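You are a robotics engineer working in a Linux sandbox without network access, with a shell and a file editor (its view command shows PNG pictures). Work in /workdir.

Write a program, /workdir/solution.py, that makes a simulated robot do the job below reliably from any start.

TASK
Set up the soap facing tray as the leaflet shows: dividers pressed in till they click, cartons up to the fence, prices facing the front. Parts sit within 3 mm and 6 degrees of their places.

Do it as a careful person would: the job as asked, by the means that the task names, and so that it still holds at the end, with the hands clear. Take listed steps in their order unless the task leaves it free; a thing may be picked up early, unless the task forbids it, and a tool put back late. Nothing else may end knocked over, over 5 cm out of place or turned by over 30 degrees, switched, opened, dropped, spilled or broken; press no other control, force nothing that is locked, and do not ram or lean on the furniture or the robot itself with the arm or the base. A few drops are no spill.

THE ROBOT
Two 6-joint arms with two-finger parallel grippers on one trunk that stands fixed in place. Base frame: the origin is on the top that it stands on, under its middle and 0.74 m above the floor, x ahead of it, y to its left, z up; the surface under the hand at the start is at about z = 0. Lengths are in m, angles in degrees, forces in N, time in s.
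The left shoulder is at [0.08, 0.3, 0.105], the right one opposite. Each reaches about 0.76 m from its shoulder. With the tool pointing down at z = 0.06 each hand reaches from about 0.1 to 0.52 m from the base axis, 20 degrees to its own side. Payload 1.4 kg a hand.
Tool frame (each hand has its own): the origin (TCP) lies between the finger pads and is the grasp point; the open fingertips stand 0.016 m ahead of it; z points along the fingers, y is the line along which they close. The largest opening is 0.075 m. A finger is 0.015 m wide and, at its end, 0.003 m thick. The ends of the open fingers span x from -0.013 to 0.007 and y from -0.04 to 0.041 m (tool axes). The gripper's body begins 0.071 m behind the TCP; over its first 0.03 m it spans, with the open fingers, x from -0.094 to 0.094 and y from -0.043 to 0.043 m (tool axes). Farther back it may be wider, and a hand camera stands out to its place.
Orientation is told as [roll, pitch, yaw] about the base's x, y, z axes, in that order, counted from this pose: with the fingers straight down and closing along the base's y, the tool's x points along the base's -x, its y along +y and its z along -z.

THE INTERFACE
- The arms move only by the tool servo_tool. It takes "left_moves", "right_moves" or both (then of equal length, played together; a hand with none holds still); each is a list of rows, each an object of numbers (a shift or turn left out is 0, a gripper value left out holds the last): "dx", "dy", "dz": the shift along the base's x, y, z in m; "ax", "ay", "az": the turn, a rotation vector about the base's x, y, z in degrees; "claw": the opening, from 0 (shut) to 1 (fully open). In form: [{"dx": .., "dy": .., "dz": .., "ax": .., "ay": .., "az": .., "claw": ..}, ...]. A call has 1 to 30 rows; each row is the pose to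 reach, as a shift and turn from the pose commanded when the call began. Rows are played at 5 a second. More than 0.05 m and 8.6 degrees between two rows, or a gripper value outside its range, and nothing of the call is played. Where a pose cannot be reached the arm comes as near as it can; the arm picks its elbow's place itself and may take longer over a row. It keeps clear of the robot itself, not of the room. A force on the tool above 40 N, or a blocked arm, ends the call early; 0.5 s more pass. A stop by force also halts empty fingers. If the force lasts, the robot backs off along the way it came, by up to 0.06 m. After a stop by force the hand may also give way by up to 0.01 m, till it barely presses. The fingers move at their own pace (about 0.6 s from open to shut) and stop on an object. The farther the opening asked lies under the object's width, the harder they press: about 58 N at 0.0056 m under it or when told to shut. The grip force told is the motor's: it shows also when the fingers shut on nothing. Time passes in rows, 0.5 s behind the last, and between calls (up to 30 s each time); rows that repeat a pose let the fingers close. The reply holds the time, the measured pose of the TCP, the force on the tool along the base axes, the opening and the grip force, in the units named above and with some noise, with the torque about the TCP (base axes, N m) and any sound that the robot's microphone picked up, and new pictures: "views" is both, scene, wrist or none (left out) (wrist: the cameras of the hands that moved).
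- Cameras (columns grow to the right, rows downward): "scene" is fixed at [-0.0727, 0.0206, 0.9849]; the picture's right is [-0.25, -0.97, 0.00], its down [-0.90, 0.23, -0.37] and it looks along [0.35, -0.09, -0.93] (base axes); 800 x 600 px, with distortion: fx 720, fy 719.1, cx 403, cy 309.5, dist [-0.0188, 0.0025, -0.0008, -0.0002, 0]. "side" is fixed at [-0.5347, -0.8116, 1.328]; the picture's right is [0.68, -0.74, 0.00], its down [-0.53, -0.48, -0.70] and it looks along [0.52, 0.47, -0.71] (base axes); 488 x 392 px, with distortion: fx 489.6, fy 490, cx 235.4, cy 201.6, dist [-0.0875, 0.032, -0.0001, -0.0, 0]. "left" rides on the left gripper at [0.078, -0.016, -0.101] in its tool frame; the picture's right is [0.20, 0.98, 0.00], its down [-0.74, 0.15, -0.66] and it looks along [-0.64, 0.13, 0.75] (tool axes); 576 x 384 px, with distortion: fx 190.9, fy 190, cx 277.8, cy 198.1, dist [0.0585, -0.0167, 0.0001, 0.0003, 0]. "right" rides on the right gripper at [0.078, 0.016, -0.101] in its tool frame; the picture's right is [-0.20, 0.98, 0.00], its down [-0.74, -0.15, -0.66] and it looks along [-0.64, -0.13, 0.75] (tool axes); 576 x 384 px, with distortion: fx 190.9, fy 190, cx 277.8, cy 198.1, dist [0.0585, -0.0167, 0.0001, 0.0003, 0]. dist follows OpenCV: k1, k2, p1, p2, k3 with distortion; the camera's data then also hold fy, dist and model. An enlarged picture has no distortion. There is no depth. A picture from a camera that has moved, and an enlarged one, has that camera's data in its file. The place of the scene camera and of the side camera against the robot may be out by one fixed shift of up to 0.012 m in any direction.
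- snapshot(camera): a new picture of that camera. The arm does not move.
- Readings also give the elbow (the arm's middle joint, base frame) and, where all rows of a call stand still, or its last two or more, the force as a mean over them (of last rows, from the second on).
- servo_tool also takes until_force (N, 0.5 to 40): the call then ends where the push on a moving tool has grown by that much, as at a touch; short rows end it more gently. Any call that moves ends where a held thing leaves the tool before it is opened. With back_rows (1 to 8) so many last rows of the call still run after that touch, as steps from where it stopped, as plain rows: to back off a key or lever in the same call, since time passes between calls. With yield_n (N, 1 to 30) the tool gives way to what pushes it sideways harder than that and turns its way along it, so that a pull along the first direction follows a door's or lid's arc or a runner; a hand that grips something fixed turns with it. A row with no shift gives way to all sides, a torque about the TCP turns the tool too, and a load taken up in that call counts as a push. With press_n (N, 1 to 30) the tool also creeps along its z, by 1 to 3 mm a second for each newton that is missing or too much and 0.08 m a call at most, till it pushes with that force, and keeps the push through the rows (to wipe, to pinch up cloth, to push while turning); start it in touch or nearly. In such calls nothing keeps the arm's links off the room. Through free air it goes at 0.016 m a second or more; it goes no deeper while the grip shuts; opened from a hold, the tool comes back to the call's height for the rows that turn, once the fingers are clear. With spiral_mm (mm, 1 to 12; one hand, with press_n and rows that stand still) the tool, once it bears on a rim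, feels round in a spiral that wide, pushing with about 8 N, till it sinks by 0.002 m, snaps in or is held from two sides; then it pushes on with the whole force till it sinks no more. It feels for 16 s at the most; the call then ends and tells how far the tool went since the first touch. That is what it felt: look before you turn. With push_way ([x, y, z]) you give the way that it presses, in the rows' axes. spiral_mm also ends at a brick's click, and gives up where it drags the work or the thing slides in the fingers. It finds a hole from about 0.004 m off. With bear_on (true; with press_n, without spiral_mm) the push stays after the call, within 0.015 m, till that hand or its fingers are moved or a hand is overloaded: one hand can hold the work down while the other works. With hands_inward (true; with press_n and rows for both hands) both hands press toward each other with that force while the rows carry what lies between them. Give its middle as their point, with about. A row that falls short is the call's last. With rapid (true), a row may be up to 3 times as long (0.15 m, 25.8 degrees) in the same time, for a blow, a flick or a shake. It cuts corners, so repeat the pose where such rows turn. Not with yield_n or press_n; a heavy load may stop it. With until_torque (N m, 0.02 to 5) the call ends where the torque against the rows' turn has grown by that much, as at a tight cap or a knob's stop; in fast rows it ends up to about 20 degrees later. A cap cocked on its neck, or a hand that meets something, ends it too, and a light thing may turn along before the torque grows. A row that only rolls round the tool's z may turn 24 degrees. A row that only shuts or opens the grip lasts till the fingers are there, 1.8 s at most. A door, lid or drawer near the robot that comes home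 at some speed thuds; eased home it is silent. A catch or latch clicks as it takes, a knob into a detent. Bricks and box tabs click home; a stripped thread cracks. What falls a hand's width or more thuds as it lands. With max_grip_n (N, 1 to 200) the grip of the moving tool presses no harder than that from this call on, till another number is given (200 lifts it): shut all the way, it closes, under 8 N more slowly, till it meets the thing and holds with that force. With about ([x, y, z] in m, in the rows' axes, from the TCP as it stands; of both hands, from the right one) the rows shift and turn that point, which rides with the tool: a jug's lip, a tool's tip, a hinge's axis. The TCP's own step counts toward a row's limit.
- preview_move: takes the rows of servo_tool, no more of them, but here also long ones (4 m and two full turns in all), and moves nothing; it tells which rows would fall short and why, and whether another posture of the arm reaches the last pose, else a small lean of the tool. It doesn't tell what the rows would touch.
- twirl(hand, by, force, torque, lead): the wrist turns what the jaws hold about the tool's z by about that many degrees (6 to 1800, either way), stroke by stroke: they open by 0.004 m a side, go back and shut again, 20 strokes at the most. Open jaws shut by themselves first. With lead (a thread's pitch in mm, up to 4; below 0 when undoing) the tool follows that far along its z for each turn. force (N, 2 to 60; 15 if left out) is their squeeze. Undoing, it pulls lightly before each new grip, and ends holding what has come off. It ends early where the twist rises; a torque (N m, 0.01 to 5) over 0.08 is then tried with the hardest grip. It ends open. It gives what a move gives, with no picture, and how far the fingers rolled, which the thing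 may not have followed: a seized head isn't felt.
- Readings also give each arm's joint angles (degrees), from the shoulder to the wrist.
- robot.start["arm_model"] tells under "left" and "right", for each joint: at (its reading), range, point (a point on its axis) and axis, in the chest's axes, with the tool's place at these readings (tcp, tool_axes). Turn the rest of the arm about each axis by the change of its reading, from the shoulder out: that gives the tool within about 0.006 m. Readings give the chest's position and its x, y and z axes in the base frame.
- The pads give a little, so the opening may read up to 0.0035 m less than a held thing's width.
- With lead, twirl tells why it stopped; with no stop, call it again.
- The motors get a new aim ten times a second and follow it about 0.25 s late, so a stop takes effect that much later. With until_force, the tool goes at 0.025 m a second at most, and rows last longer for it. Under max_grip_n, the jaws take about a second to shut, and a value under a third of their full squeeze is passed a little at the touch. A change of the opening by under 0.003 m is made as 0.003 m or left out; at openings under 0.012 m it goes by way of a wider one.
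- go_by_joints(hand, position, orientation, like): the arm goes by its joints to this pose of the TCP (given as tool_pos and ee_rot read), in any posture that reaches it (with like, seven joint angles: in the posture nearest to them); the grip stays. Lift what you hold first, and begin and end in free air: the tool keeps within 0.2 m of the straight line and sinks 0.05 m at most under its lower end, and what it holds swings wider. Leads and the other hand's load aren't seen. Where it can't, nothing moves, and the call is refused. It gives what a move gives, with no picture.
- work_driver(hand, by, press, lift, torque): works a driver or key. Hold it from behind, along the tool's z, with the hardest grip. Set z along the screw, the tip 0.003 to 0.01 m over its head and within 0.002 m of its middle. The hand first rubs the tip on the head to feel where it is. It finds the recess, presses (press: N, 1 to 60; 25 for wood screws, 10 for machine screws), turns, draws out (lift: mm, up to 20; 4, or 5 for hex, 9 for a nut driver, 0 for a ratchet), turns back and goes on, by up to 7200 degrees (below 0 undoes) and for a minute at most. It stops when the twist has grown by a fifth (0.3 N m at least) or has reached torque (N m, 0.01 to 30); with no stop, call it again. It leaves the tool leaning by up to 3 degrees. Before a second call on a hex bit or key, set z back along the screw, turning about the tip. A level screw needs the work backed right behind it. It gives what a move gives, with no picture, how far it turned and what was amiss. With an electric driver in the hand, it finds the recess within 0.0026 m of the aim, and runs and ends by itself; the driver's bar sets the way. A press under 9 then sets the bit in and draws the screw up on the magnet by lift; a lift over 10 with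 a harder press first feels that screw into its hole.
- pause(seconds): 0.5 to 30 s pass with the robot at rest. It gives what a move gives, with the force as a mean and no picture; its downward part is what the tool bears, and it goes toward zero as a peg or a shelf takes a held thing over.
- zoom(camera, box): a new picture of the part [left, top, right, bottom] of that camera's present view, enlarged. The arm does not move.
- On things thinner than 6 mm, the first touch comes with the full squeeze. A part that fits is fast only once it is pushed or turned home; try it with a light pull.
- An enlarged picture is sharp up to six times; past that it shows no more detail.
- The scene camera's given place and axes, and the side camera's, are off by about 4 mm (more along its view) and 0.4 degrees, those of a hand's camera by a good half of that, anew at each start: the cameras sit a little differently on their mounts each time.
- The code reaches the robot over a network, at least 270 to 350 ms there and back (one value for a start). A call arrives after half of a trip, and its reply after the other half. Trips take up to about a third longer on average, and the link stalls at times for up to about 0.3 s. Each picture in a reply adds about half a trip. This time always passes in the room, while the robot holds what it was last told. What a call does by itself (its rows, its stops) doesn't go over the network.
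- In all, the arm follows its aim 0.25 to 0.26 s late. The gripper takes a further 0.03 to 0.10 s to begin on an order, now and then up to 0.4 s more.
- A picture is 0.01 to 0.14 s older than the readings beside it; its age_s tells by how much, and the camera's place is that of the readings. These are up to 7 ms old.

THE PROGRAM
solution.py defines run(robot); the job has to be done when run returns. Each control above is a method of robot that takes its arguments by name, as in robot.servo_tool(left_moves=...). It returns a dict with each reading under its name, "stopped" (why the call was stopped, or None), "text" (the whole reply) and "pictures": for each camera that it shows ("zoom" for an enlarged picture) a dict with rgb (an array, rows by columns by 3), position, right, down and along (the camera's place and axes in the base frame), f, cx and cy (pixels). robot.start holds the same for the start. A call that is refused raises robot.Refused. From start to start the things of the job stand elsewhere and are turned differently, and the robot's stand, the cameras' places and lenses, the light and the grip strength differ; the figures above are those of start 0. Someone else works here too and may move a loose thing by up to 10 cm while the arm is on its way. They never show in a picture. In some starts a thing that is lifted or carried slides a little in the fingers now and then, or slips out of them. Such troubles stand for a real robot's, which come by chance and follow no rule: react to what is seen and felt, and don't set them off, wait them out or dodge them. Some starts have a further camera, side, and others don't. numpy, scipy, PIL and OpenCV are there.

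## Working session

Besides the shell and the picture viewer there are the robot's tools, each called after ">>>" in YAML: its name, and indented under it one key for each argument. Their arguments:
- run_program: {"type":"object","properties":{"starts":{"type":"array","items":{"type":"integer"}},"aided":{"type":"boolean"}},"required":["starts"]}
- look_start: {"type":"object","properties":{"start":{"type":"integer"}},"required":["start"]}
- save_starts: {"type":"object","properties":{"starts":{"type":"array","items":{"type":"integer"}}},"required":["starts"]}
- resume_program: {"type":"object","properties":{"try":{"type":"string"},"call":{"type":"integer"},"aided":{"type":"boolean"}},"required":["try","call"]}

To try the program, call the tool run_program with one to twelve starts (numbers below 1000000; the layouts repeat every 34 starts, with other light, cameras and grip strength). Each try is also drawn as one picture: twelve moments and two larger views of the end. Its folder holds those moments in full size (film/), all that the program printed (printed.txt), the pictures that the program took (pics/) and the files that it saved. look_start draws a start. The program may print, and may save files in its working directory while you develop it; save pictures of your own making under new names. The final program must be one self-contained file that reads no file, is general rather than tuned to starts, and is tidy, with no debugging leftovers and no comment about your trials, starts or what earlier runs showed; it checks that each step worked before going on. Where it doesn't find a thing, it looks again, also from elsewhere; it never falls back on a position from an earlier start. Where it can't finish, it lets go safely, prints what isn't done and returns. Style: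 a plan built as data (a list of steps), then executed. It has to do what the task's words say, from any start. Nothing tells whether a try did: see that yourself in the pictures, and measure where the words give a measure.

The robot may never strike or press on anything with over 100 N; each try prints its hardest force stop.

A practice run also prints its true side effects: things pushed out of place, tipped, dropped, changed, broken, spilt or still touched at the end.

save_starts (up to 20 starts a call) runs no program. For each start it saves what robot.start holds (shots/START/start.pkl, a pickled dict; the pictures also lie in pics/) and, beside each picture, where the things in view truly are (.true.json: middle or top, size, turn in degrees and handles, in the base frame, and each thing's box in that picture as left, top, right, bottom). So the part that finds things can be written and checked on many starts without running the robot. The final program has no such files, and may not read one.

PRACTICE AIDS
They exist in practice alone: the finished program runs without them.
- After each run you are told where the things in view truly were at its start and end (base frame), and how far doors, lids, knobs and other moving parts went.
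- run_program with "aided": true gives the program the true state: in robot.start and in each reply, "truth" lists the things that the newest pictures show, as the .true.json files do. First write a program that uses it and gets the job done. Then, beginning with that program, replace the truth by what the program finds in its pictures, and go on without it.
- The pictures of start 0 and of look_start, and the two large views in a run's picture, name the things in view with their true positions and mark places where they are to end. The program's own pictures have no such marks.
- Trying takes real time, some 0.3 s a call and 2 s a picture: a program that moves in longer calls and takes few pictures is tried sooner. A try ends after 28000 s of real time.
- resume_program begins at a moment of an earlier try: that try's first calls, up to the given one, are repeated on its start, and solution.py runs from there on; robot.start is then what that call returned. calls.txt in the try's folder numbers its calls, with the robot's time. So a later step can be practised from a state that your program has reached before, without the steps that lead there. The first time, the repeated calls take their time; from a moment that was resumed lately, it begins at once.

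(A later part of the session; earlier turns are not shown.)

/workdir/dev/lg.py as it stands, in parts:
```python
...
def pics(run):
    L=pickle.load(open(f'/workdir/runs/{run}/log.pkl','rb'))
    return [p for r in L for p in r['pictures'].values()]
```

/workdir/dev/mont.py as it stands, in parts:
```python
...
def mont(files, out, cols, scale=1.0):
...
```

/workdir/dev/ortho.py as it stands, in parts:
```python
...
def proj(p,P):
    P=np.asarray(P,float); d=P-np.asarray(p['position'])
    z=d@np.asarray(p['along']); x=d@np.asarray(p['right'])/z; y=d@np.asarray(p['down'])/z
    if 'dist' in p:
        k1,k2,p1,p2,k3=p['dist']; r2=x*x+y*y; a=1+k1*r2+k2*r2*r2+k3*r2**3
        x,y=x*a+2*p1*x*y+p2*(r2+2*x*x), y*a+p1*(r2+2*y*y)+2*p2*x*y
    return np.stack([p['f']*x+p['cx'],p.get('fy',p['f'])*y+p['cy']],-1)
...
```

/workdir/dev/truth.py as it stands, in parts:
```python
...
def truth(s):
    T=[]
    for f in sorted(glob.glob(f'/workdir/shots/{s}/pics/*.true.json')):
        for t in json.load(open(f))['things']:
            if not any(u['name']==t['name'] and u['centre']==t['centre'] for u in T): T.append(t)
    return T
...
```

View /workdir/v/a.png

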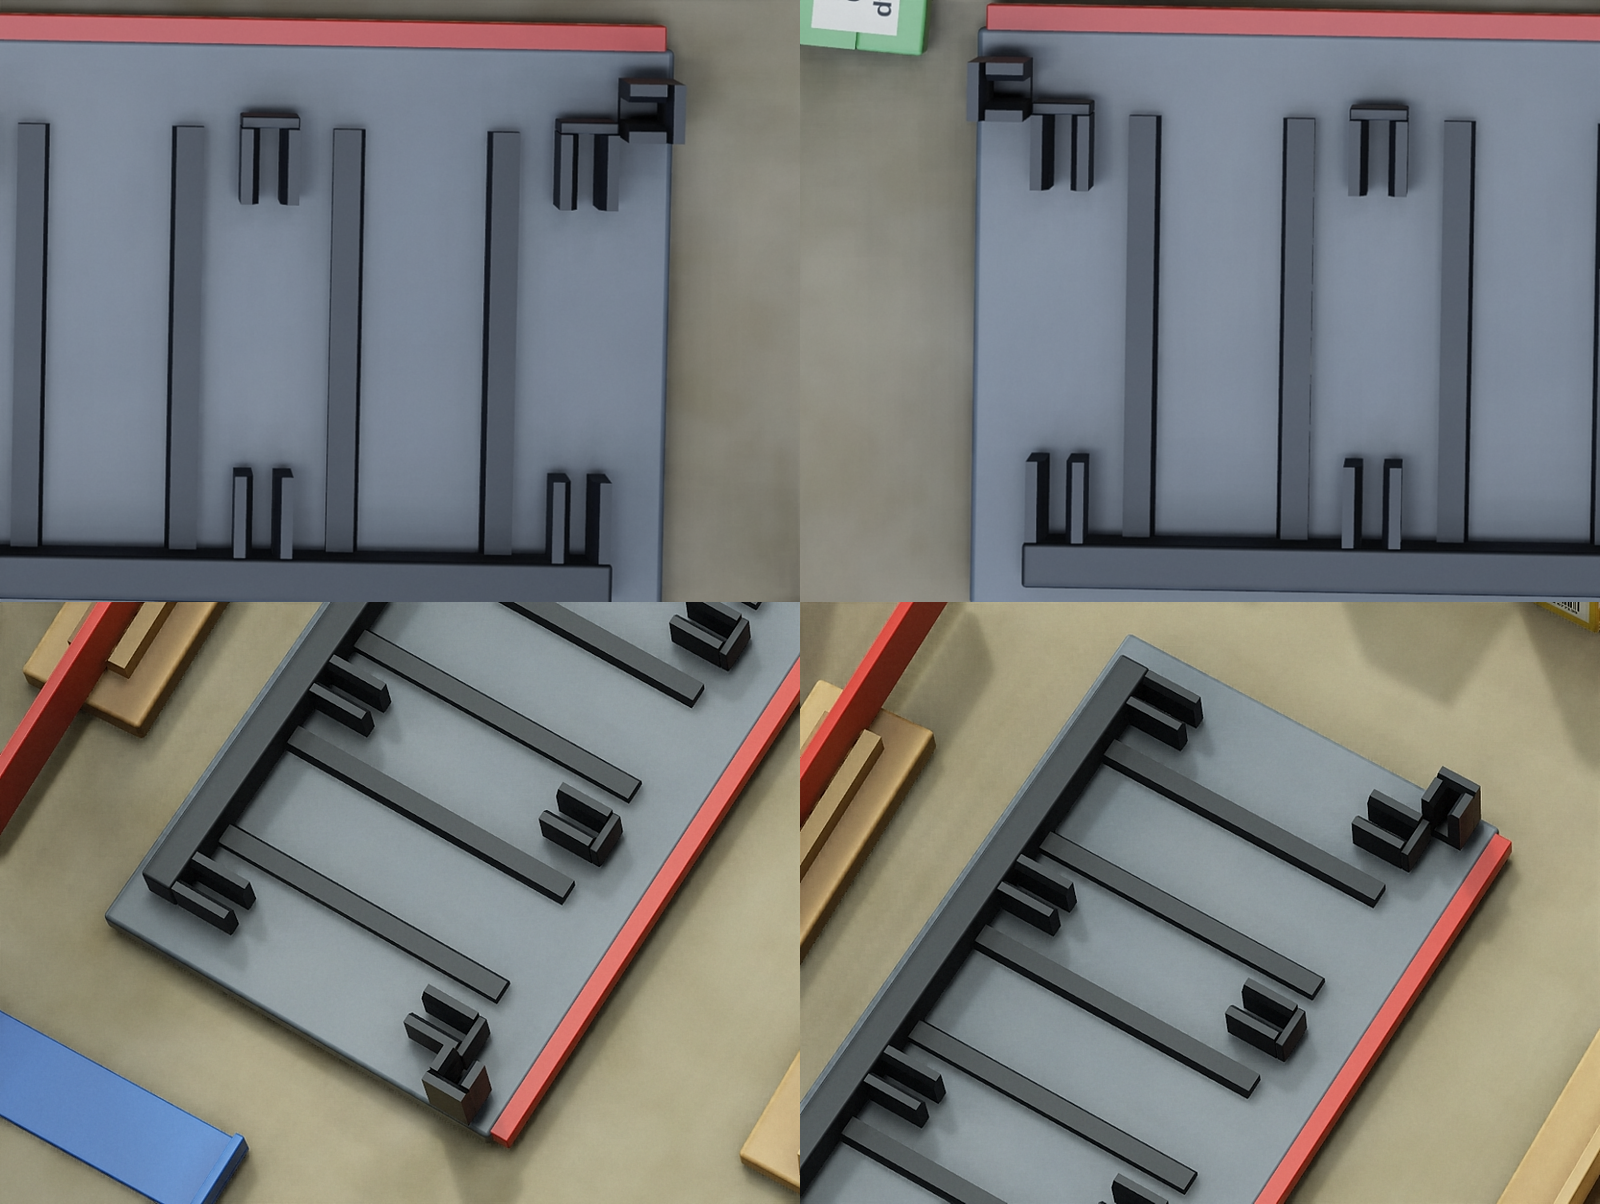

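View /workdir/v/b.png

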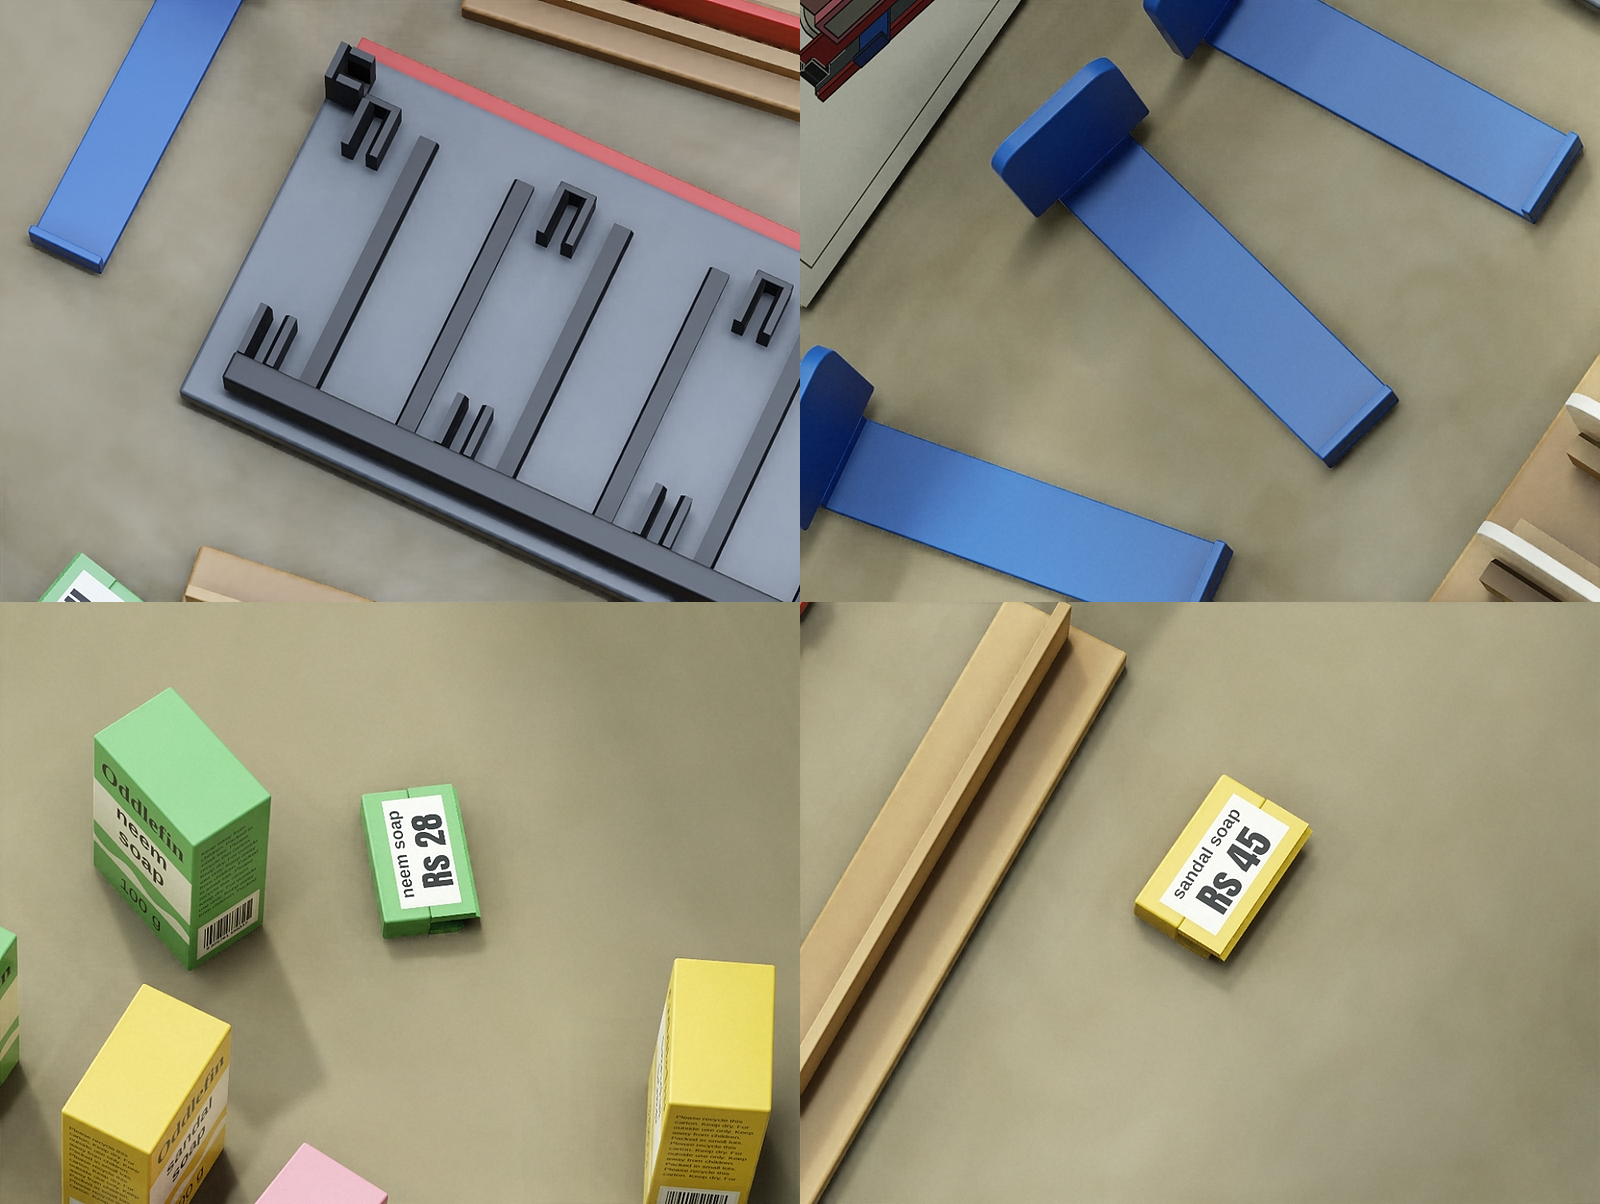

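```bash
mkdir -p /workdir/src; cd /workdir; cat > src/a_geom.py <<'E'
import cv2
import numpy as np
from scipy.spatial import ConvexHull
from scipy.spatial.transform import Rotation

MM = 1e-3
DEG = np.pi / 180
X, Y, Z = np.eye(3)


# ---------------------------------------------------------------- frames

def unit(v):
    return v / np.maximum(np.linalg.norm(v, axis=-1, keepdims=True), 1e-12)


def cross(a, b):
    return a[..., [1, 2, 0]] * b[..., [2, 0, 1]] - a[..., [2, 0, 1]] * b[..., [1, 2, 0]]


def rot(v):
    return cv2.Rodrigues(np.asarray(v, float))[0]


def rotvec(R):
    return Rotation.from_matrix(R).as_rotvec()


def frame(R=None, p=(0, 0, 0)):
    T = np.eye(4)
    T[:3, 3] = p
    if R is not None:
        T[:3, :3] = R
    return T


def shift(x, y, z):
    return frame(None, (x, y, z))


def turn(axis, angle):
    return frame(rot(axis * angle))


def inv(T):
    return frame(T[:3, :3].T, -T[:3, :3].T @ T[:3, 3])


def apply(T, P):
    return np.asarray(P) @ T[:3, :3].T + T[:3, 3]


def moved(T, d):
    """T shifted by d[:3] and turned about its own origin by d[3:], in the outer axes."""
    d = np.asarray(d, float)
    return frame(rot(d[3:]) @ T[:3, :3] if len(d) > 3 else T[:3, :3], T[:3, 3] + d[:3])


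def gap(A, B):
    """The shift and turn that take A to B."""
    return np.r_[B[:3, 3] - A[:3, 3], rotvec(B[:3, :3] @ A[:3, :3].T)]


def heading(v):
    return np.arctan2(v[1], v[0])


def wrap(a):
    return (a + np.pi) % (2 * np.pi) - np.pi


def norm(v):
    return float(np.linalg.norm(v))


# ---------------------------------------------------------------- shapes

class Solid:
    """A convex piece of a thing, from its corners in mm."""

    def __init__(self, corners, paint, sharp=True):
        corners = np.asarray(corners, float) * MM
        hull = ConvexHull(corners)
        planes = []
        for e in hull.equations:
            if not any(np.abs(e - p).max() < 1e-6 for p in planes):
                planes.append(e)
        self.planes = np.array(planes)
        self.corners = corners[hull.vertices]
        self.paint = paint
        self.sharp = sharp
        on = np.abs(self.corners @ self.planes[:, :3].T + self.planes[:, 3]) < 1e-7
        self.edges = [(i, j) for i in range(len(on)) for j in range(i) if (on[i] & on[j]).sum() >= 2]


def box(x0, x1, y0, y1, z0, z1, paint, sharp=True):
    return Solid([(x, y, z) for x in (x0, x1) for y in (y0, y1) for z in (z0, z1)], paint, sharp)


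def prism(profile, axis, lo, hi, paint):
    return Solid([np.insert(np.array(p, float), axis, t) for p in profile for t in (lo, hi)], paint)


class Shape:
    """A thing as a union of convex pieces, with points strung along their edges."""

    def __init__(self, solids, spacing=1.5 * MM):
        self.solids = solids
        self.corners = np.vstack([s.corners for s in solids])
        self.lo, self.hi = self.corners.min(0), self.corners.max(0)
        points, ways = [], []
        for s in solids:
            for i, j in s.edges:
                a, b = s.corners[i], s.corners[j]
                n = int(norm(b - a) / spacing)
                if s.sharp and n:
                    points.append(a + (np.arange(n)[:, None] + 0.5) / n * (b - a))
                    ways.append(np.tile(unit(b - a), (n, 1)))
        self.points = np.vstack(points) if points else np.zeros((0, 3))
        self.ways = np.vstack(ways) if points else np.zeros((0, 3))


class Thing:
    """A shape somewhere."""

    def __init__(self, name, shape, pose):
        self.name, self.shape, self.pose = name, shape, pose

    @property
    def place(self):
        return self.pose[:3, 3]
E
cat > src/c_fit.py <<'E'

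# ---------------------------------------------------------------- pictures

class View:
    """A picture without distortion, in log colours, with its camera's pose."""

    def __init__(self, picture):
        rgb = picture["rgb"]
        self.f, self.c = float(picture["f"]), np.array([picture["cx"], picture["cy"]], float)
        if "dist" in picture:
            lens = np.array([[self.f, 0, self.c[0]], [0, picture["fy"], self.c[1]], [0, 0, 1]])
            plain = np.array([[self.f, 0, self.c[0]], [0, self.f, self.c[1]], [0, 0, 1]])
            maps = cv2.initUndistortRectifyMap(lens, np.array(picture["dist"], float), None, plain,
                                               rgb.shape[1::-1], cv2.CV_32FC1)
            rgb = cv2.remap(rgb, *maps, cv2.INTER_CUBIC, borderMode=cv2.BORDER_REPLICATE)
        self.c = self.c + PIXEL_SHIFT
        self.rgb = rgb
        self.size = np.array(rgb.shape[1::-1])
        self.soft = cv2.GaussianBlur(rgb.astype(np.float32), (0, 0), 0.7)
        axes = np.array([picture["right"], picture["down"], picture["along"]], float).T
        u, _, vt = np.linalg.svd(axes)
        self.given = frame(u @ vt, picture["position"])
        self.pose = self.given

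    def project(self, P):
        C = (np.asarray(P) - self.pose[:3, 3]) @ self.pose[:3, :3]
        return self.f * C[..., :2] / np.maximum(C[..., 2:], 1e-3) + self.c, C[..., 2]

    def rays(self, uv):
        xy = (uv - self.c) / self.f
        return np.concatenate([xy, np.ones_like(xy[..., :1])], -1) @ self.pose[:3, :3].T

    def at_height(self, uv, z):
        d = self.rays(np.asarray(uv, float))
        return self.pose[:3, 3] + d * (z - self.pose[2, 3]) / d[..., 2:]

    def inside(self, uv, margin=2):
        return ((uv > margin) & (uv < self.size - 1 - margin)).all(-1)

    def colours(self, uv):
        flat = uv.reshape(-1, 2).astype(np.float32)
        flat = np.resize(flat, (len(flat) // 1024 + 1, 1024, 2))
        out = cv2.remap(self.soft, flat, None, cv2.INTER_LINEAR, borderMode=cv2.BORDER_REPLICATE)
        return out.reshape(-1, 3)[:uv.size // 2].reshape(uv.shape[:-1] + (3,))


PIXEL_SHIFT = 0.0


def tone(rgb):
    """Brightness and two chroma values, on a log scale: steps in them hardly depend on the light."""
    return np.log(np.asarray(rgb, np.float32) + 18) @ np.array(
        [[0.33, 1.1, 0.55], [0.34, -1.1, 0.55], [0.33, 0.0, -1.1]], np.float32)


def cast(view, things, uv):
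    """For each pixel: the depth, the thing's number, the paint and the normal of what is seen there."""
    eye, d = view.pose[:3, 3], view.rays(uv)
    depth = np.where(d[:, 2] < -1e-6, -eye[2] / np.minimum(d[:, 2], -1e-6), 9.0)
    owner, paint = np.full(len(uv), -1), np.zeros(len(uv), int)
    normal = np.tile(Z, (len(uv), 1))
    order = np.argsort(uv[:, 0])
    us, vs = uv[order, 0], uv[order, 1]
    for k, thing in enumerate(things):
        R = thing.pose[:3, :3]
        local_eye = (eye - thing.pose[:3, 3]) @ R
        spots, ahead = view.project(apply(thing.pose, thing.shape.corners))
        first = 0
        for s in thing.shape.solids:
            part = slice(first, first + len(s.corners))
            first = part.stop
            if ahead[part].max() < 0.005:
                continue
            lo, hi = spots[part].min(0), spots[part].max(0)
            a, b = np.searchsorted(us, (lo[0], hi[0]))
            idx = order[a:b][(vs[a:b] >= lo[1]) & (vs[a:b] <= hi[1])]
            if not len(idx):
                continue
            normals = s.planes[:, :3] @ R.T
            rate = d[idx] @ normals.T
            t = -(s.planes[:, :3] @ local_eye + s.planes[:, 3]) / np.where(np.abs(rate) < 1e-9, 1e-9, rate)
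            enter = np.where(rate < 0, t, -9.0)
            near, far = enter.max(1), np.where(rate >= 0, t, 9.0).min(1)
            hit = (near < far) & (near > 0) & (near < depth[idx])
            idx = idx[hit]
            depth[idx], owner[idx], paint[idx] = near[hit], k, PAINT_NUMBER[s.paint]
            normal[idx] = normals[enter[hit].argmax(1)]
    return depth, owner, paint, normal


def expected_tone(paint, normal):
    t = PAINT_TONE[paint].copy()
    t[:, 0] -= PAINT_SHADE[paint] * (1 - np.clip(normal[:, 2], 0, 1))
    return t


class Edges:
    """The points on the things' edges that should show in a view, and the colour step across each."""

    def __init__(self, view, things, chosen, pitch=4.0):
        P, W, who = [np.zeros((0, 3))], [np.zeros((0, 3))], [np.zeros(0, int)]
        for k, thing in enumerate(things):
            if thing in chosen:
                P.append(apply(thing.pose, thing.shape.points))
                W.append(thing.shape.ways @ thing.pose[:3, :3].T)
                who.append(np.full(len(P[-1]), k))
        P, W, who = np.vstack(P), np.vstack(W), np.concatenate(who)
        uv, z = view.project(P)
        along = view.project(P + 1.5 * MM * W)[0] - uv
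        length = np.linalg.norm(along, axis=1)
        keep = view.inside(uv, 3) & (z > 0.02) & (np.arange(len(P)) * 0.618034 % 1 < length / pitch)
        P, uv, z, who, along = P[keep], uv[keep], z[keep], who[keep], unit(along[keep])
        n = along[:, ::-1] * (1, -1)
        both = [v.reshape((2, len(P)) + v.shape[1:]) for v in cast(view, things, np.vstack([uv + 0.4 * n, uv - 0.4 * n]))]
        depth, owner, paint, normal = both
        near = np.abs(depth - z) < 4 * z / view.f
        step = expected_tone(paint[0], normal[0]) - expected_tone(paint[1], normal[1])
        same = paint[0] == paint[1]
        step[~same, 0] *= 1 / (1 + 2 * np.linalg.norm(step[~same, 1:], axis=1))
        keep = ((owner == who) & near).any(0) & (depth > z - 6 * z / view.f).all(0)
        keep &= (np.linalg.norm(step, axis=1) > 0.14) & (paint != PAINT_NUMBER["unknown"]).all(0)
        self.view, self.P, self.uv, self.z, self.n, self.who = view, P[keep], uv[keep], z[keep], n[keep], who[keep]
        self.size = np.linalg.norm(step[keep], axis=1)
        self.step = unit(step[keep]).astype(np.float32)
        self.trust = np.where(same[keep], 0.5, 1.0)

    def pull(self):
        """How many pixels each point moves across its edge, per metre that it moves in space."""
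        v = self.view
        g = np.c_[self.n * v.f, -(self.n * (self.uv - v.c)).sum(1)] / self.z[:, None]
        return g @ v.pose[:3, :3].T

    def profile(self, reach):
        """How well the picture shows the expected step, at each whole pixel across the edge."""
        offsets = np.arange(-reach - 1, reach + 2)
        spots = self.uv[:, None] + offsets[:, None] * self.n[:, None]
        along = self.n[:, None, ::-1] * (1.2, -1.2)
        rgb = (self.view.colours(spots) + self.view.colours(spots + along) + self.view.colours(spots - along)) / 3
        t = tone(rgb)
        change = t[:, 2:] - t[:, :-2]
        match = np.maximum(np.einsum("ijk,ik->ij", change, self.step), 0)
        match *= (match / np.maximum(np.linalg.norm(change, axis=2), 1e-6)) ** 2
        match *= self.view.inside(spots[:, 1:-1], 1)
        return match, np.linalg.norm(rgb[:, 2:] - rgb[:, :-2], axis=2)


class Freedom:
    """Lets things or views move together: the spread of three shifts and three turns in a frame."""

    def __init__(self, members, where, spread):
        self.members, self.where = list(members), where
        self.spread = np.maximum(np.asarray(spread, float), 1e-7)
        self.before = [m.pose for m in self.members]
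        self.value = np.zeros(6)

    def put(self, value):
        self.value = value
        d = value * self.spread
        T = self.where @ frame(rot(d[3:]), d[:3]) @ inv(self.where)
        for member, pose in zip(self.members, self.before):
            member.pose = T @ pose

    def columns(self, edges, things):
        if edges.view in self.members:
            sign = -np.ones(len(edges.P))
        else:
            sign = np.array([t in self.members for t in things], float)[edges.who]
        g, R = edges.pull() * sign[:, None], self.where[:3, :3]
        pivot = apply(self.where, self.value[:3] * self.spread[:3])
        return np.c_[g @ R, cross(edges.P - pivot, g) @ R] * self.spread


class Fit:
    """Moves the freedoms until the chosen things' edges lie on those in the views."""

    def __init__(self, views, things, chosen, freedoms, reach=10, tries=0, pitch=4.0):
        self.views, self.things, self.chosen, self.freedoms = views, things, chosen, freedoms
        self.rng = np.random.default_rng(0)
        self.found, self.count, self.score, self.cover = {}, {}, 0.0, None
        if not self.measure(reach, pitch * 1.5):
            return
        self.settle(self.search(tries, reach) if reach > 3 else self.value, reach)
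        for last, r in enumerate((min(reach, 5), 3)):
            if not self.measure(r, pitch):
                return
            self.settle(self.value, r, widths=(1.2, 0.8) if last else (2.0, 1.3, 1.0))
        self.judge()

    @property
    def value(self):
        return np.concatenate([f.value for f in self.freedoms])

    def measure(self, reach, pitch):
        self.edges = [e for e in (Edges(v, self.things, self.chosen, pitch) for v in self.views) if len(e.P)]
        if sum(len(e.P) for e in self.edges) < 8:
            return False
        self.J = np.vstack([np.hstack([f.columns(e, self.things) for f in self.freedoms]) for e in self.edges])
        profiles = [e.profile(reach + 1) for e in self.edges]
        match, slope = (np.vstack(v) for v in zip(*profiles))
        self.trust = np.concatenate([e.trust for e in self.edges])
        self.who = np.concatenate([e.who for e in self.edges])
        size = np.concatenate([e.size for e in self.edges])
        mid = match[:, 1:-1]
        peak = (mid >= match[:, :-2]) & (mid > match[:, 2:])
        strength = mid / np.minimum(0.04 + 0.12 * size, 0.2)[:, None]
        self.weight = np.where(peak, strength ** 3 / (1 + strength ** 3), 0) * (0.5 + 0.5 * mid / (mid.max(1, keepdims=True) + 1e-6))
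        slope = np.where((slope[:, 1:-1] > slope[:, :-2] * 0.7) & (slope[:, 1:-1] > slope[:, 2:] * 0.7), 1, 0)[..., None] * np.stack(
            [slope[:, :-2], slope[:, 1:-1], slope[:, 2:]], -1)
        bend = np.maximum(2 * slope[..., 1] - slope[..., 0] - slope[..., 2], 1e-6)
        self.spot = np.arange(-reach, reach + 1) + np.clip(0.5 * (slope[..., 2] - slope[..., 0]) / bend, -0.9, 0.9)
        best = np.argsort(-self.weight, axis=1)[:, :max(3, reach // 3)]
        self.peaks = np.take_along_axis(self.spot, best, 1), np.take_along_axis(self.weight, best, 1)
        return True

    def improve(self, value, start, width):
        """One step towards the edges that lie within about `width` pixels; gives the new value and its score."""
        spot, weight = self.peaks
        off = spot - (self.J @ (value - start))[:, None]
        near = weight * np.exp(-0.5 * (off / width) ** 2)
        total = near.sum(1)
        w = self.trust * total / (total + 0.15)
        miss = (near * off).sum(1) / (total + 1e-9)
        gain = 1 / (0.6 * width) ** 2 / 4
        self.cover = self.J.T @ (self.J * (w * gain)[:, None]) + np.eye(len(value))
        step = np.linalg.solve(self.cover, self.J.T @ (w * gain * miss) - value)
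        self.near = near.max(1)
        return value + step, float(self.trust @ self.near) - 1.0 * float(value @ value)

    def search(self, tries, reach):
        """Starts from several places within the spreads, and keeps the one that ends best."""
        start = self.value
        seeds = [start]
        if tries:
            draws = self.rng.normal(size=(60 * tries, len(start)))
            rows = self.rng.permutation(len(self.J))[:300]
            blur = max(1.5, reach / 7)
            spot, weight = (v[rows] for v in self.peaks)
            grid = np.arange(-reach, reach + 1)
            table = (weight[..., None] * np.exp(-0.5 * ((spot[..., None] - grid) / blur) ** 2)).max(1)
            table = np.pad(table * self.trust[rows, None], ((0, 0), (1, 1)))
            cells = np.clip(np.rint(draws @ self.J[rows].T).astype(int) + reach + 1, 0, 2 * reach + 2)
            seeds += list(start + draws[np.argsort(-table[np.arange(len(rows)), cells].sum(1))[:tries]])
        results = []
        for k, value in enumerate(seeds):
            width = reach / 2.5 if k == 0 else max(2.5, reach / 5)
            while width > 1.3:
                value, score = self.improve(value, start, width)
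                width *= 0.8
            for _ in range(2):
                value, score = self.improve(value, start, 1.3)
            results.append((score, k, value))
        if tries:
            value = start
            for width in (2.0, 1.6, 1.3, 1.3):
                value, score = self.improve(value, start, width)
            results.append((score, -1, value))
        return max(results, key=lambda r: r[0])[2]

    def settle(self, value, reach, widths=(1.3,)):
        start = self.value
        for width in widths:
            for _ in range(2):
                value, self.score = self.improve(value, start, width)
        for k, f in enumerate(self.freedoms):
            f.put(value[6 * k:6 * k + 6])

    def judge(self):
        for k in set(self.who):
            mine = self.who == k
            self.count[self.things[k]] = int(mine.sum())
            self.found[self.things[k]] = float(np.average(self.near[mine] > 0.2, weights=self.trust[mine]))

    def share(self, thing):
        """The share of the thing's expected edge points that were found."""
        return self.found.get(thing, 0.0) if self.count.get(thing, 0) >= 12 else 0.0
E
cat > dev/cad.py <<'E'
# parametric models for measuring
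from lib0 import *
PAINTS={'table':((150,143,115),0),'unknown':((128,128,128),0),'plate':((120,131,148),.5),'black':((80,84,94),1.2),'red':((205,85,85),.5),
 'white':((225,225,220),.35),'blue':((60,110,200),.45),'wood':((190,150,105),.45),'pink':((235,170,195),.35),'green':((140,210,150),.35),'yellow':((230,205,95),.35),
 'label':((235,235,235),.2),'finger':((40,40,40),0)}
TRAY=dict(w=125,pz=8,yb=67.5,yf=-62.5,rw=124,ry=-67.5,rz=8,rz0=1,pitch=71,ri=14.5,ro=21,rail0=-44,railz=11,
  wy0=53,wy1=62,ww=113,wz=21,c_in=2.3,c_top=3.6,c_out=6.4,cz=20,cz2=16,bc0=36,fc0=-44,fc1=-27,fs0=-47,fsz=22,
  px0=112,px1=121,px2=125,py0=-55.5,py1=-52,py2=-46,py3=-42.5,postz=32)
def tray(p):
    g=type('o',(),p)
    S=[box(-g.w,g.w,g.yf,g.yb,0,g.pz,'plate'),box(-g.rw,g.rw,g.ry,g.yf,g.rz0,g.rz,'red'),box(-g.ww,g.ww,g.wy0,g.wy1,g.pz,g.wz,'black')]
    for lane in (-1,0,1):
        for s in (-1,1): S.append(box(lane*g.pitch+s*g.ri,lane*g.pitch+s*g.ro,g.rail0,g.wy0,g.pz,g.railz,'black'))
    for d in (-1.5,-.5,.5,1.5):
        x=d*g.pitch
        for s in (-1,1):
            prof=[(x+s*g.c_in,g.pz),(x+s*g.c_in,g.cz2),(x+s*g.c_top,g.cz),(x+s*g.c_out,g.cz),(x+s*g.c_out,g.pz)]
            S+= [prism(prof,1,g.bc0,g.wy0,'black'),prism(prof,1,g.fc0,g.fc1,'black')]
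        S.append(box(x-g.c_out,x+g.c_out,g.fs0,g.fc0,g.pz,g.fsz,'black'))
    for s in (-1,1):
        S+=[box(s*g.px0,s*g.px1,g.py0,g.py1,g.pz,g.postz,'black'),box(s*g.px0,s*g.px1,g.py2,g.py3,g.pz,g.postz,'black'),box(s*g.px1,s*g.px2,g.py0,g.py3,g.pz,g.postz,'black')]
    return S
E
cat > dev/lib0.py <<'E'
exec(open('/workdir/src/a_geom.py').read()); exec(open('/workdir/src/c_fit.py').read())
def set_paints(PAINTS):
    g=globals()
    g['PAINT_NUMBER']={n:k for k,n in enumerate(PAINTS)}
    g['PAINT_TONE']=tone([c for c,_ in PAINTS.values()]); g['PAINT_SHADE']=np.array([s for _,s in PAINTS.values()])
def overlay(view,things,chosen=None,scale=1,gamma=1.0,fit=None):
    im=(255*(view.rgb[...,::-1]/255.)**gamma).astype(np.uint8)
    im=cv2.resize(im,None,fx=scale,fy=scale,interpolation=cv2.INTER_CUBIC)
    e=Edges(view,things,chosen or things,pitch=2)
    for u in e.uv:
        x,y=np.rint((u+.5)*scale-.5).astype(int); im[y,x]=(0,255,0)
        if scale>1 or 1: im[y:y+2,x:x+2]=(0,255,0)
    return im
E
python3 - <<'E'
import sys,time; sys.path.insert(0,'dev')
from cad import *; from lg import *; from mont import mont; from truth import *
set_paints(PAINTS)
out=[]
for s in (4,11):
    P=pics(f'005_start{s}'); t=[t for t in truth(s) if 'base' in t['name']][0]
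    V=[View(p) for p in P[1:5]]
    th=Thing('tray',Shape(tray(TRAY)),shift(*t['centre'][:2],0)@turn(Z,t['yaw']*DEG))
    t0=time.time()
    F=Freedom(V,th.pose,[.01,.01,.01,.007,.007,.01])
    f=Fit(V[:1],[th],[th],[F],reach=45,tries=20); print(f.found.values(),F.value,time.time()-t0)
    f=Fit(V,[th],[th],[F],reach=10,tries=0); print(f.found.values(),F.value,time.time()-t0)
    out+=[overlay(V[1],[th],gamma=.6),overlay(V[3],[th],gamma=.6)]
mont(out,'v/a.png',2)
E
```

```text
dict_values([0.5974688711982037]) [ 0.37174576 -0.43727067  0.18007916 -7.74026301 -0.87744601  0.09383707] 0.1583240032196045
dict_values([0.443531669865643]) [ 0.38212636 -0.44154845  0.22914651 -7.03362951 -1.68039075  0.10527652] 0.2930898666381836
dict_values([0.6694544763352974]) [-1.14308092 -0.30658357 -0.51152791 -0.68158298 -0.33639772 -0.42356187] 0.17022109031677246
dict_values([0.6116393630427311]) [-1.19380615 -0.35557739 -0.37350681 -1.61606528  0.19861939 -0.56804535] 0.35019421577453613
```

View /workdir/v/a.png

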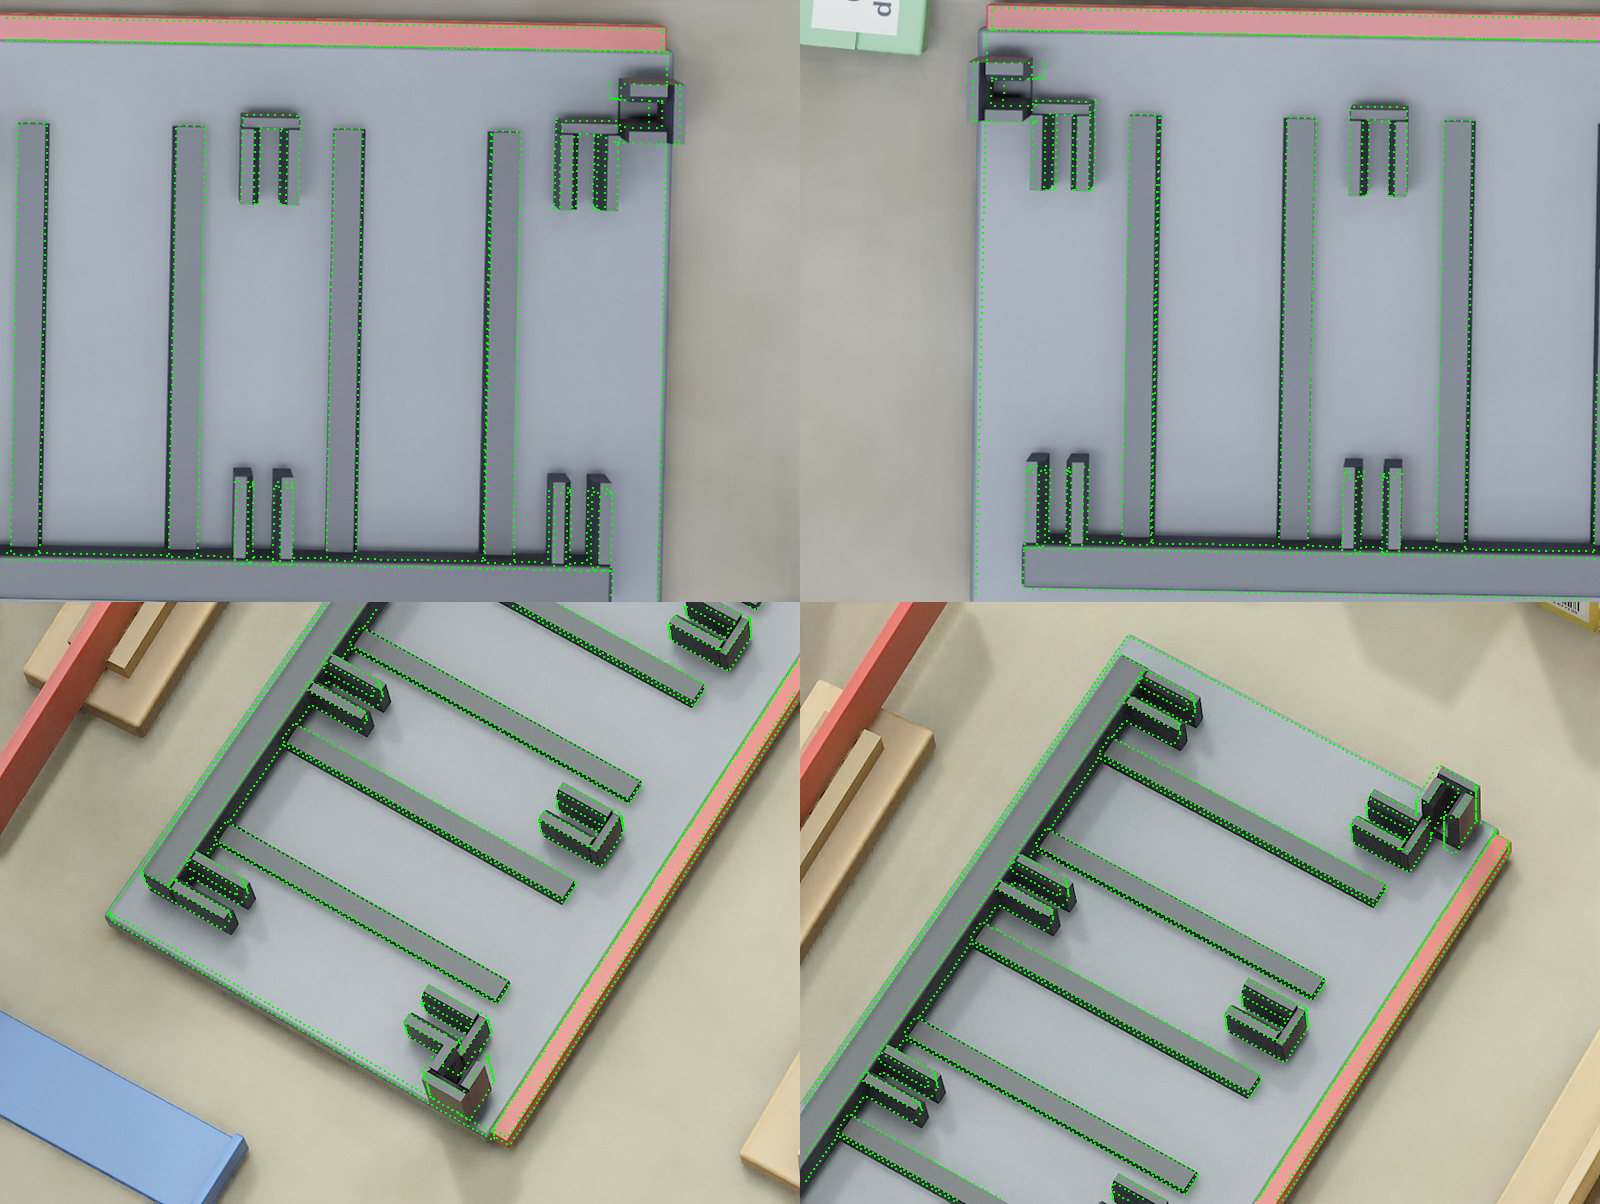

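```bash
cd /workdir; cat >> dev/cad.py <<'E'
from scipy.spatial import cKDTree
def sample_jac(build,p,keys):
    S=build(p); sh=Shape(S); info=[]
    for k,s in enumerate(S):
        for i,j in s.edges:
            a,b=s.corners[i],s.corners[j]; n=int(norm(b-a)/(1.5*MM))
            if s.sharp and n: info.append((k,i,j,(np.arange(n)[:,None]+.5)/n))
    def pts(S): return np.vstack([S[k].corners[i]*(1-t)+S[k].corners[j]*t for k,i,j,t in info])
    P0=pts(S); D=[]
    for key in keys:
        q=dict(p); q[key]+=0.01; D.append((pts(build(q))-P0)/0.01)
    return sh,np.stack(D,-1)
def cadfit(build,p,keys,groups,widths=(3,2,1.5,1.2,1,1),prior=2.0,reach=8,verbose=True):
    """groups: list of (views, things, chosen(list, all using the shape), freedoms-maker)"""
    p=dict(p); p0=dict(p)
    for width in widths:
        sh,D=sample_jac(build,p,keys); tree=cKDTree(sh.points)
        H=np.eye(len(keys))/prior**2; b=np.array([(p0[k]-p[k])/prior**2 for k in keys]); back=[]; sc=[]
        for views,things,chosen,mk in groups:
            for t in chosen: t.shape=sh
            fr=mk(); f=Fit.__new__(Fit); f.views,f.things,f.chosen,f.freedoms=views,things,chosen,fr
            if not f.measure(reach,3): continue
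            Jp=[]
            for e in f.edges:
                g=e.pull(); J=np.zeros((len(e.P),len(keys)))
                for k in set(e.who):
                    m=e.who==k; T=things[k].pose
                    idx=tree.query(apply(inv(T),e.P[m]))[1]; J[m]=np.einsum('ni,nik->nk',g[m]@T[:3,:3],D[idx])
                Jp.append(J)
            Jp=np.vstack(Jp); spot,weight=f.peaks; near=weight*np.exp(-.5*(spot/width)**2); tot=near.sum(1)
            w=f.trust*tot/(tot+.15); miss=(near*spot).sum(1)/(tot+1e-9); sc.append(np.average(near.max(1)>.2,weights=f.trust))
            A=f.J.T@(f.J*w[:,None])+np.eye(f.J.shape[1]); B=f.J.T@(Jp*w[:,None]); a=f.J.T@(w*miss)
            Ai=np.linalg.inv(A); H+=Jp.T@(Jp*w[:,None])-B.T@Ai@B; b+=Jp.T@(w*miss)-B.T@Ai@a; back.append((fr,Ai,B,a))
        d=np.linalg.solve(H,b)
        for k,x in zip(keys,d): p[k]+=x
        for fr,Ai,B,a in back:
            v=Ai@(a-B@d)
            for k,F in enumerate(fr): F.put(v[6*k:6*k+6])
        if verbose: print(width,'share',np.round(np.mean(sc),3),'step',np.abs(d).max().round(3))
    sd=np.sqrt(np.diag(np.linalg.inv(H)))
    print(', '.join(f'{k}={p[k]:.2f}'+('?' if s>.15 else '') for k,s in zip(keys,sd)))
    sh=Shape(build(p))
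    for views,things,chosen,mk in groups:
        for t in chosen: t.shape=sh
    return p
E
cat > dev/cad_tray.py <<'E'
import sys,time; sys.path.insert(0,'/workdir/dev')
from cad import *; from lg import *; from mont import mont; from truth import *
set_paints(PAINTS)
TRAY.update(px0=114,pitch=70.6)
groups=[]
for s in (4,11,7,10):
    P=pics(f'005_start{s}'); t=[t for t in truth(s) if 'base' in t['name']][0]
    V=[View(p) for p in P[1:5]]
    th=Thing('tray',Shape(tray(TRAY)),shift(*t['centre'][:2],0)@turn(Z,t['yaw']*DEG))
    F=Freedom(V,th.pose,[.01,.01,.01,.002,.002,.01])
    f=Fit(V[:1],[th],[th],[F],reach=45,tries=20); print(f.found.values(),F.value)
    groups.append((V[1:],[th],[th],lambda V=V,th=th:[Freedom(V,th.pose,[.01,.01,.01,.002,.002,.01])]))
t=[t for t in truth(0) if 'base' in t['name']][0]
for p in pics('004_start0')[3::2]:
    v=View(p); th=Thing('tray',Shape(tray(TRAY)),shift(*t['centre'][:2],0)@turn(Z,t['yaw']*DEG))
    F=Freedom([v],v.pose,[.01,.01,.01,.05,.05,.05])
    f=Fit([v],[th],[th],[F],reach=45,tries=40); print(f.found.values(),np.round(gap(v.given,v.pose)*[1e3,1e3,1e3,57.3,57.3,57.3],1))
    if f.share(th)>.5: groups.append(([v],[th],[th],lambda v=v:[Freedom([v],v.pose,[.01,.01,.01,.05,.05,.05])]))
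keys=[k for k in TRAY if k not in('w','yb','postz','px2')]
p=cadfit(tray,TRAY,keys,groups,widths=(4,4,3,3,2,2,1.5,1.5,1.2,1.2,1,1,1,1))
mont([overlay(groups[g][0][i],groups[g][1],gamma=.6,scale=s) for g,i,s in ((0,0,1),(2,0,1),(4,0,1.39),(7,0,1.39))],'v/a.png',2)
for g in groups: print(np.round(gap(g[0][0].given,g[0][0].pose)*[1e3,1e3,1e3,57.3,57.3,57.3],1))
E
python3 dev/cad_tray.py
```

```text
dict_values([0.5620819397993311]) [ 0.36544507 -0.35744443 -0.41711413 -6.65073085 -1.50284552  0.166604  ]
dict_values([0.6927459172047095]) [-1.03730444 -0.19460595 -0.87158893  0.73195829  2.57246834 -0.20381923]
dict_values([0.6446329913180742]) [ 0.19435868  0.27584323 -0.43328187 -5.62887489  1.3861324   0.25628218]
dict_values([0.6879507848960543]) [ 0.92850232 -1.17124153 -0.23022427  7.34027767 -1.74433867  0.35651619]
dict_values([0.6938232161874335]) [-10.5   1.8  -9.1  -1.2  -3.4  -1.9]
dict_values([0.681739879414298]) [-9.7  1.1 -9.3 -1.  -3.1 -2.2]
dict_values([0.6256710590531966]) [-7.8  1.8 -8.7 -0.8 -3.  -2. ]
dict_values([0.6333676622039135]) [-1.1 -4.6 -6.1 -1.  -2.5 -1.9]
dict_values([0.7271594684385382]) [-4.9 -4.5 -8.7 -1.5 -3.3 -1.9]
dict_values([0.6678832116788321]) [-7.2 -0.4 -4.2 -0.  -2.3 -1.5]
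dict_values([0.5882638215324927]) [-7.7 -2.1 -7.  -0.2 -2.4 -2. ]
4 share 0.899 step 3.2
4 share 0.92 step 1.941
3 share 0.91 step 0.741
3 share 0.91 step 0.496
2 share 0.893 step 0.474
2 share 0.892 step 0.32
1.5 share 0.878 step 0.25
1.5 share 0.878 step 0.187
1.2 share 0.86 step 0.534
1.2 share 0.86 step 0.943
1 share 0.847 step 0.724
1 share 0.848 step 0.247
1 share 0.845 step 0.149
1 share 0.842 step 0.157
pz=8.18, yf=-61.40, rw=123.33, ry=-66.95, rz=8.13, rz0=0.05, pitch=70.22, ri=13.80, ro=20.71, rail0=-43.02, railz=12.28, wy0=51.65, wy1=60.96, ww=112.20, wz=22.33, c_in=2.40, c_top=3.86, c_out=6.43, cz=22.37, cz2=19.89, bc0=33.26, fc0=-43.79, fc1=-26.97, fs0=-46.10, fsz=20.43, px0=112.72, px1=122.09, py0=-55.53, py1=-51.93, py2=-45.70, py3=-42.94
[-15.7  -2.4 -10.4  -0.1  -0.7   0.1]
[  9.3   6.7 -14.2   0.1   0.3  -0.3]
[ -2.8   4.2 -10.1  -0.1  -0.1   0.2]
[-6.7 -7.4 -3.1 -0.2  0.2  0.2]
[-6.8  1.4 -7.7 -1.1 -2.4 -1.9]
[-7.8  0.5 -7.2 -0.9 -2.5 -2.1]
[-7.5  0.7 -7.9 -0.6 -2.7 -2.1]
[ 0.2 -4.6 -8.1 -1.4 -2.2 -1.9]
[-0.9 -5.4 -7.1 -1.4 -2.1 -1.9]
[-6.  -0.8 -2.4 -0.  -1.8 -1.5]
[-8.2 -0.6 -6.7 -0.5 -2.4 -2.1]
```

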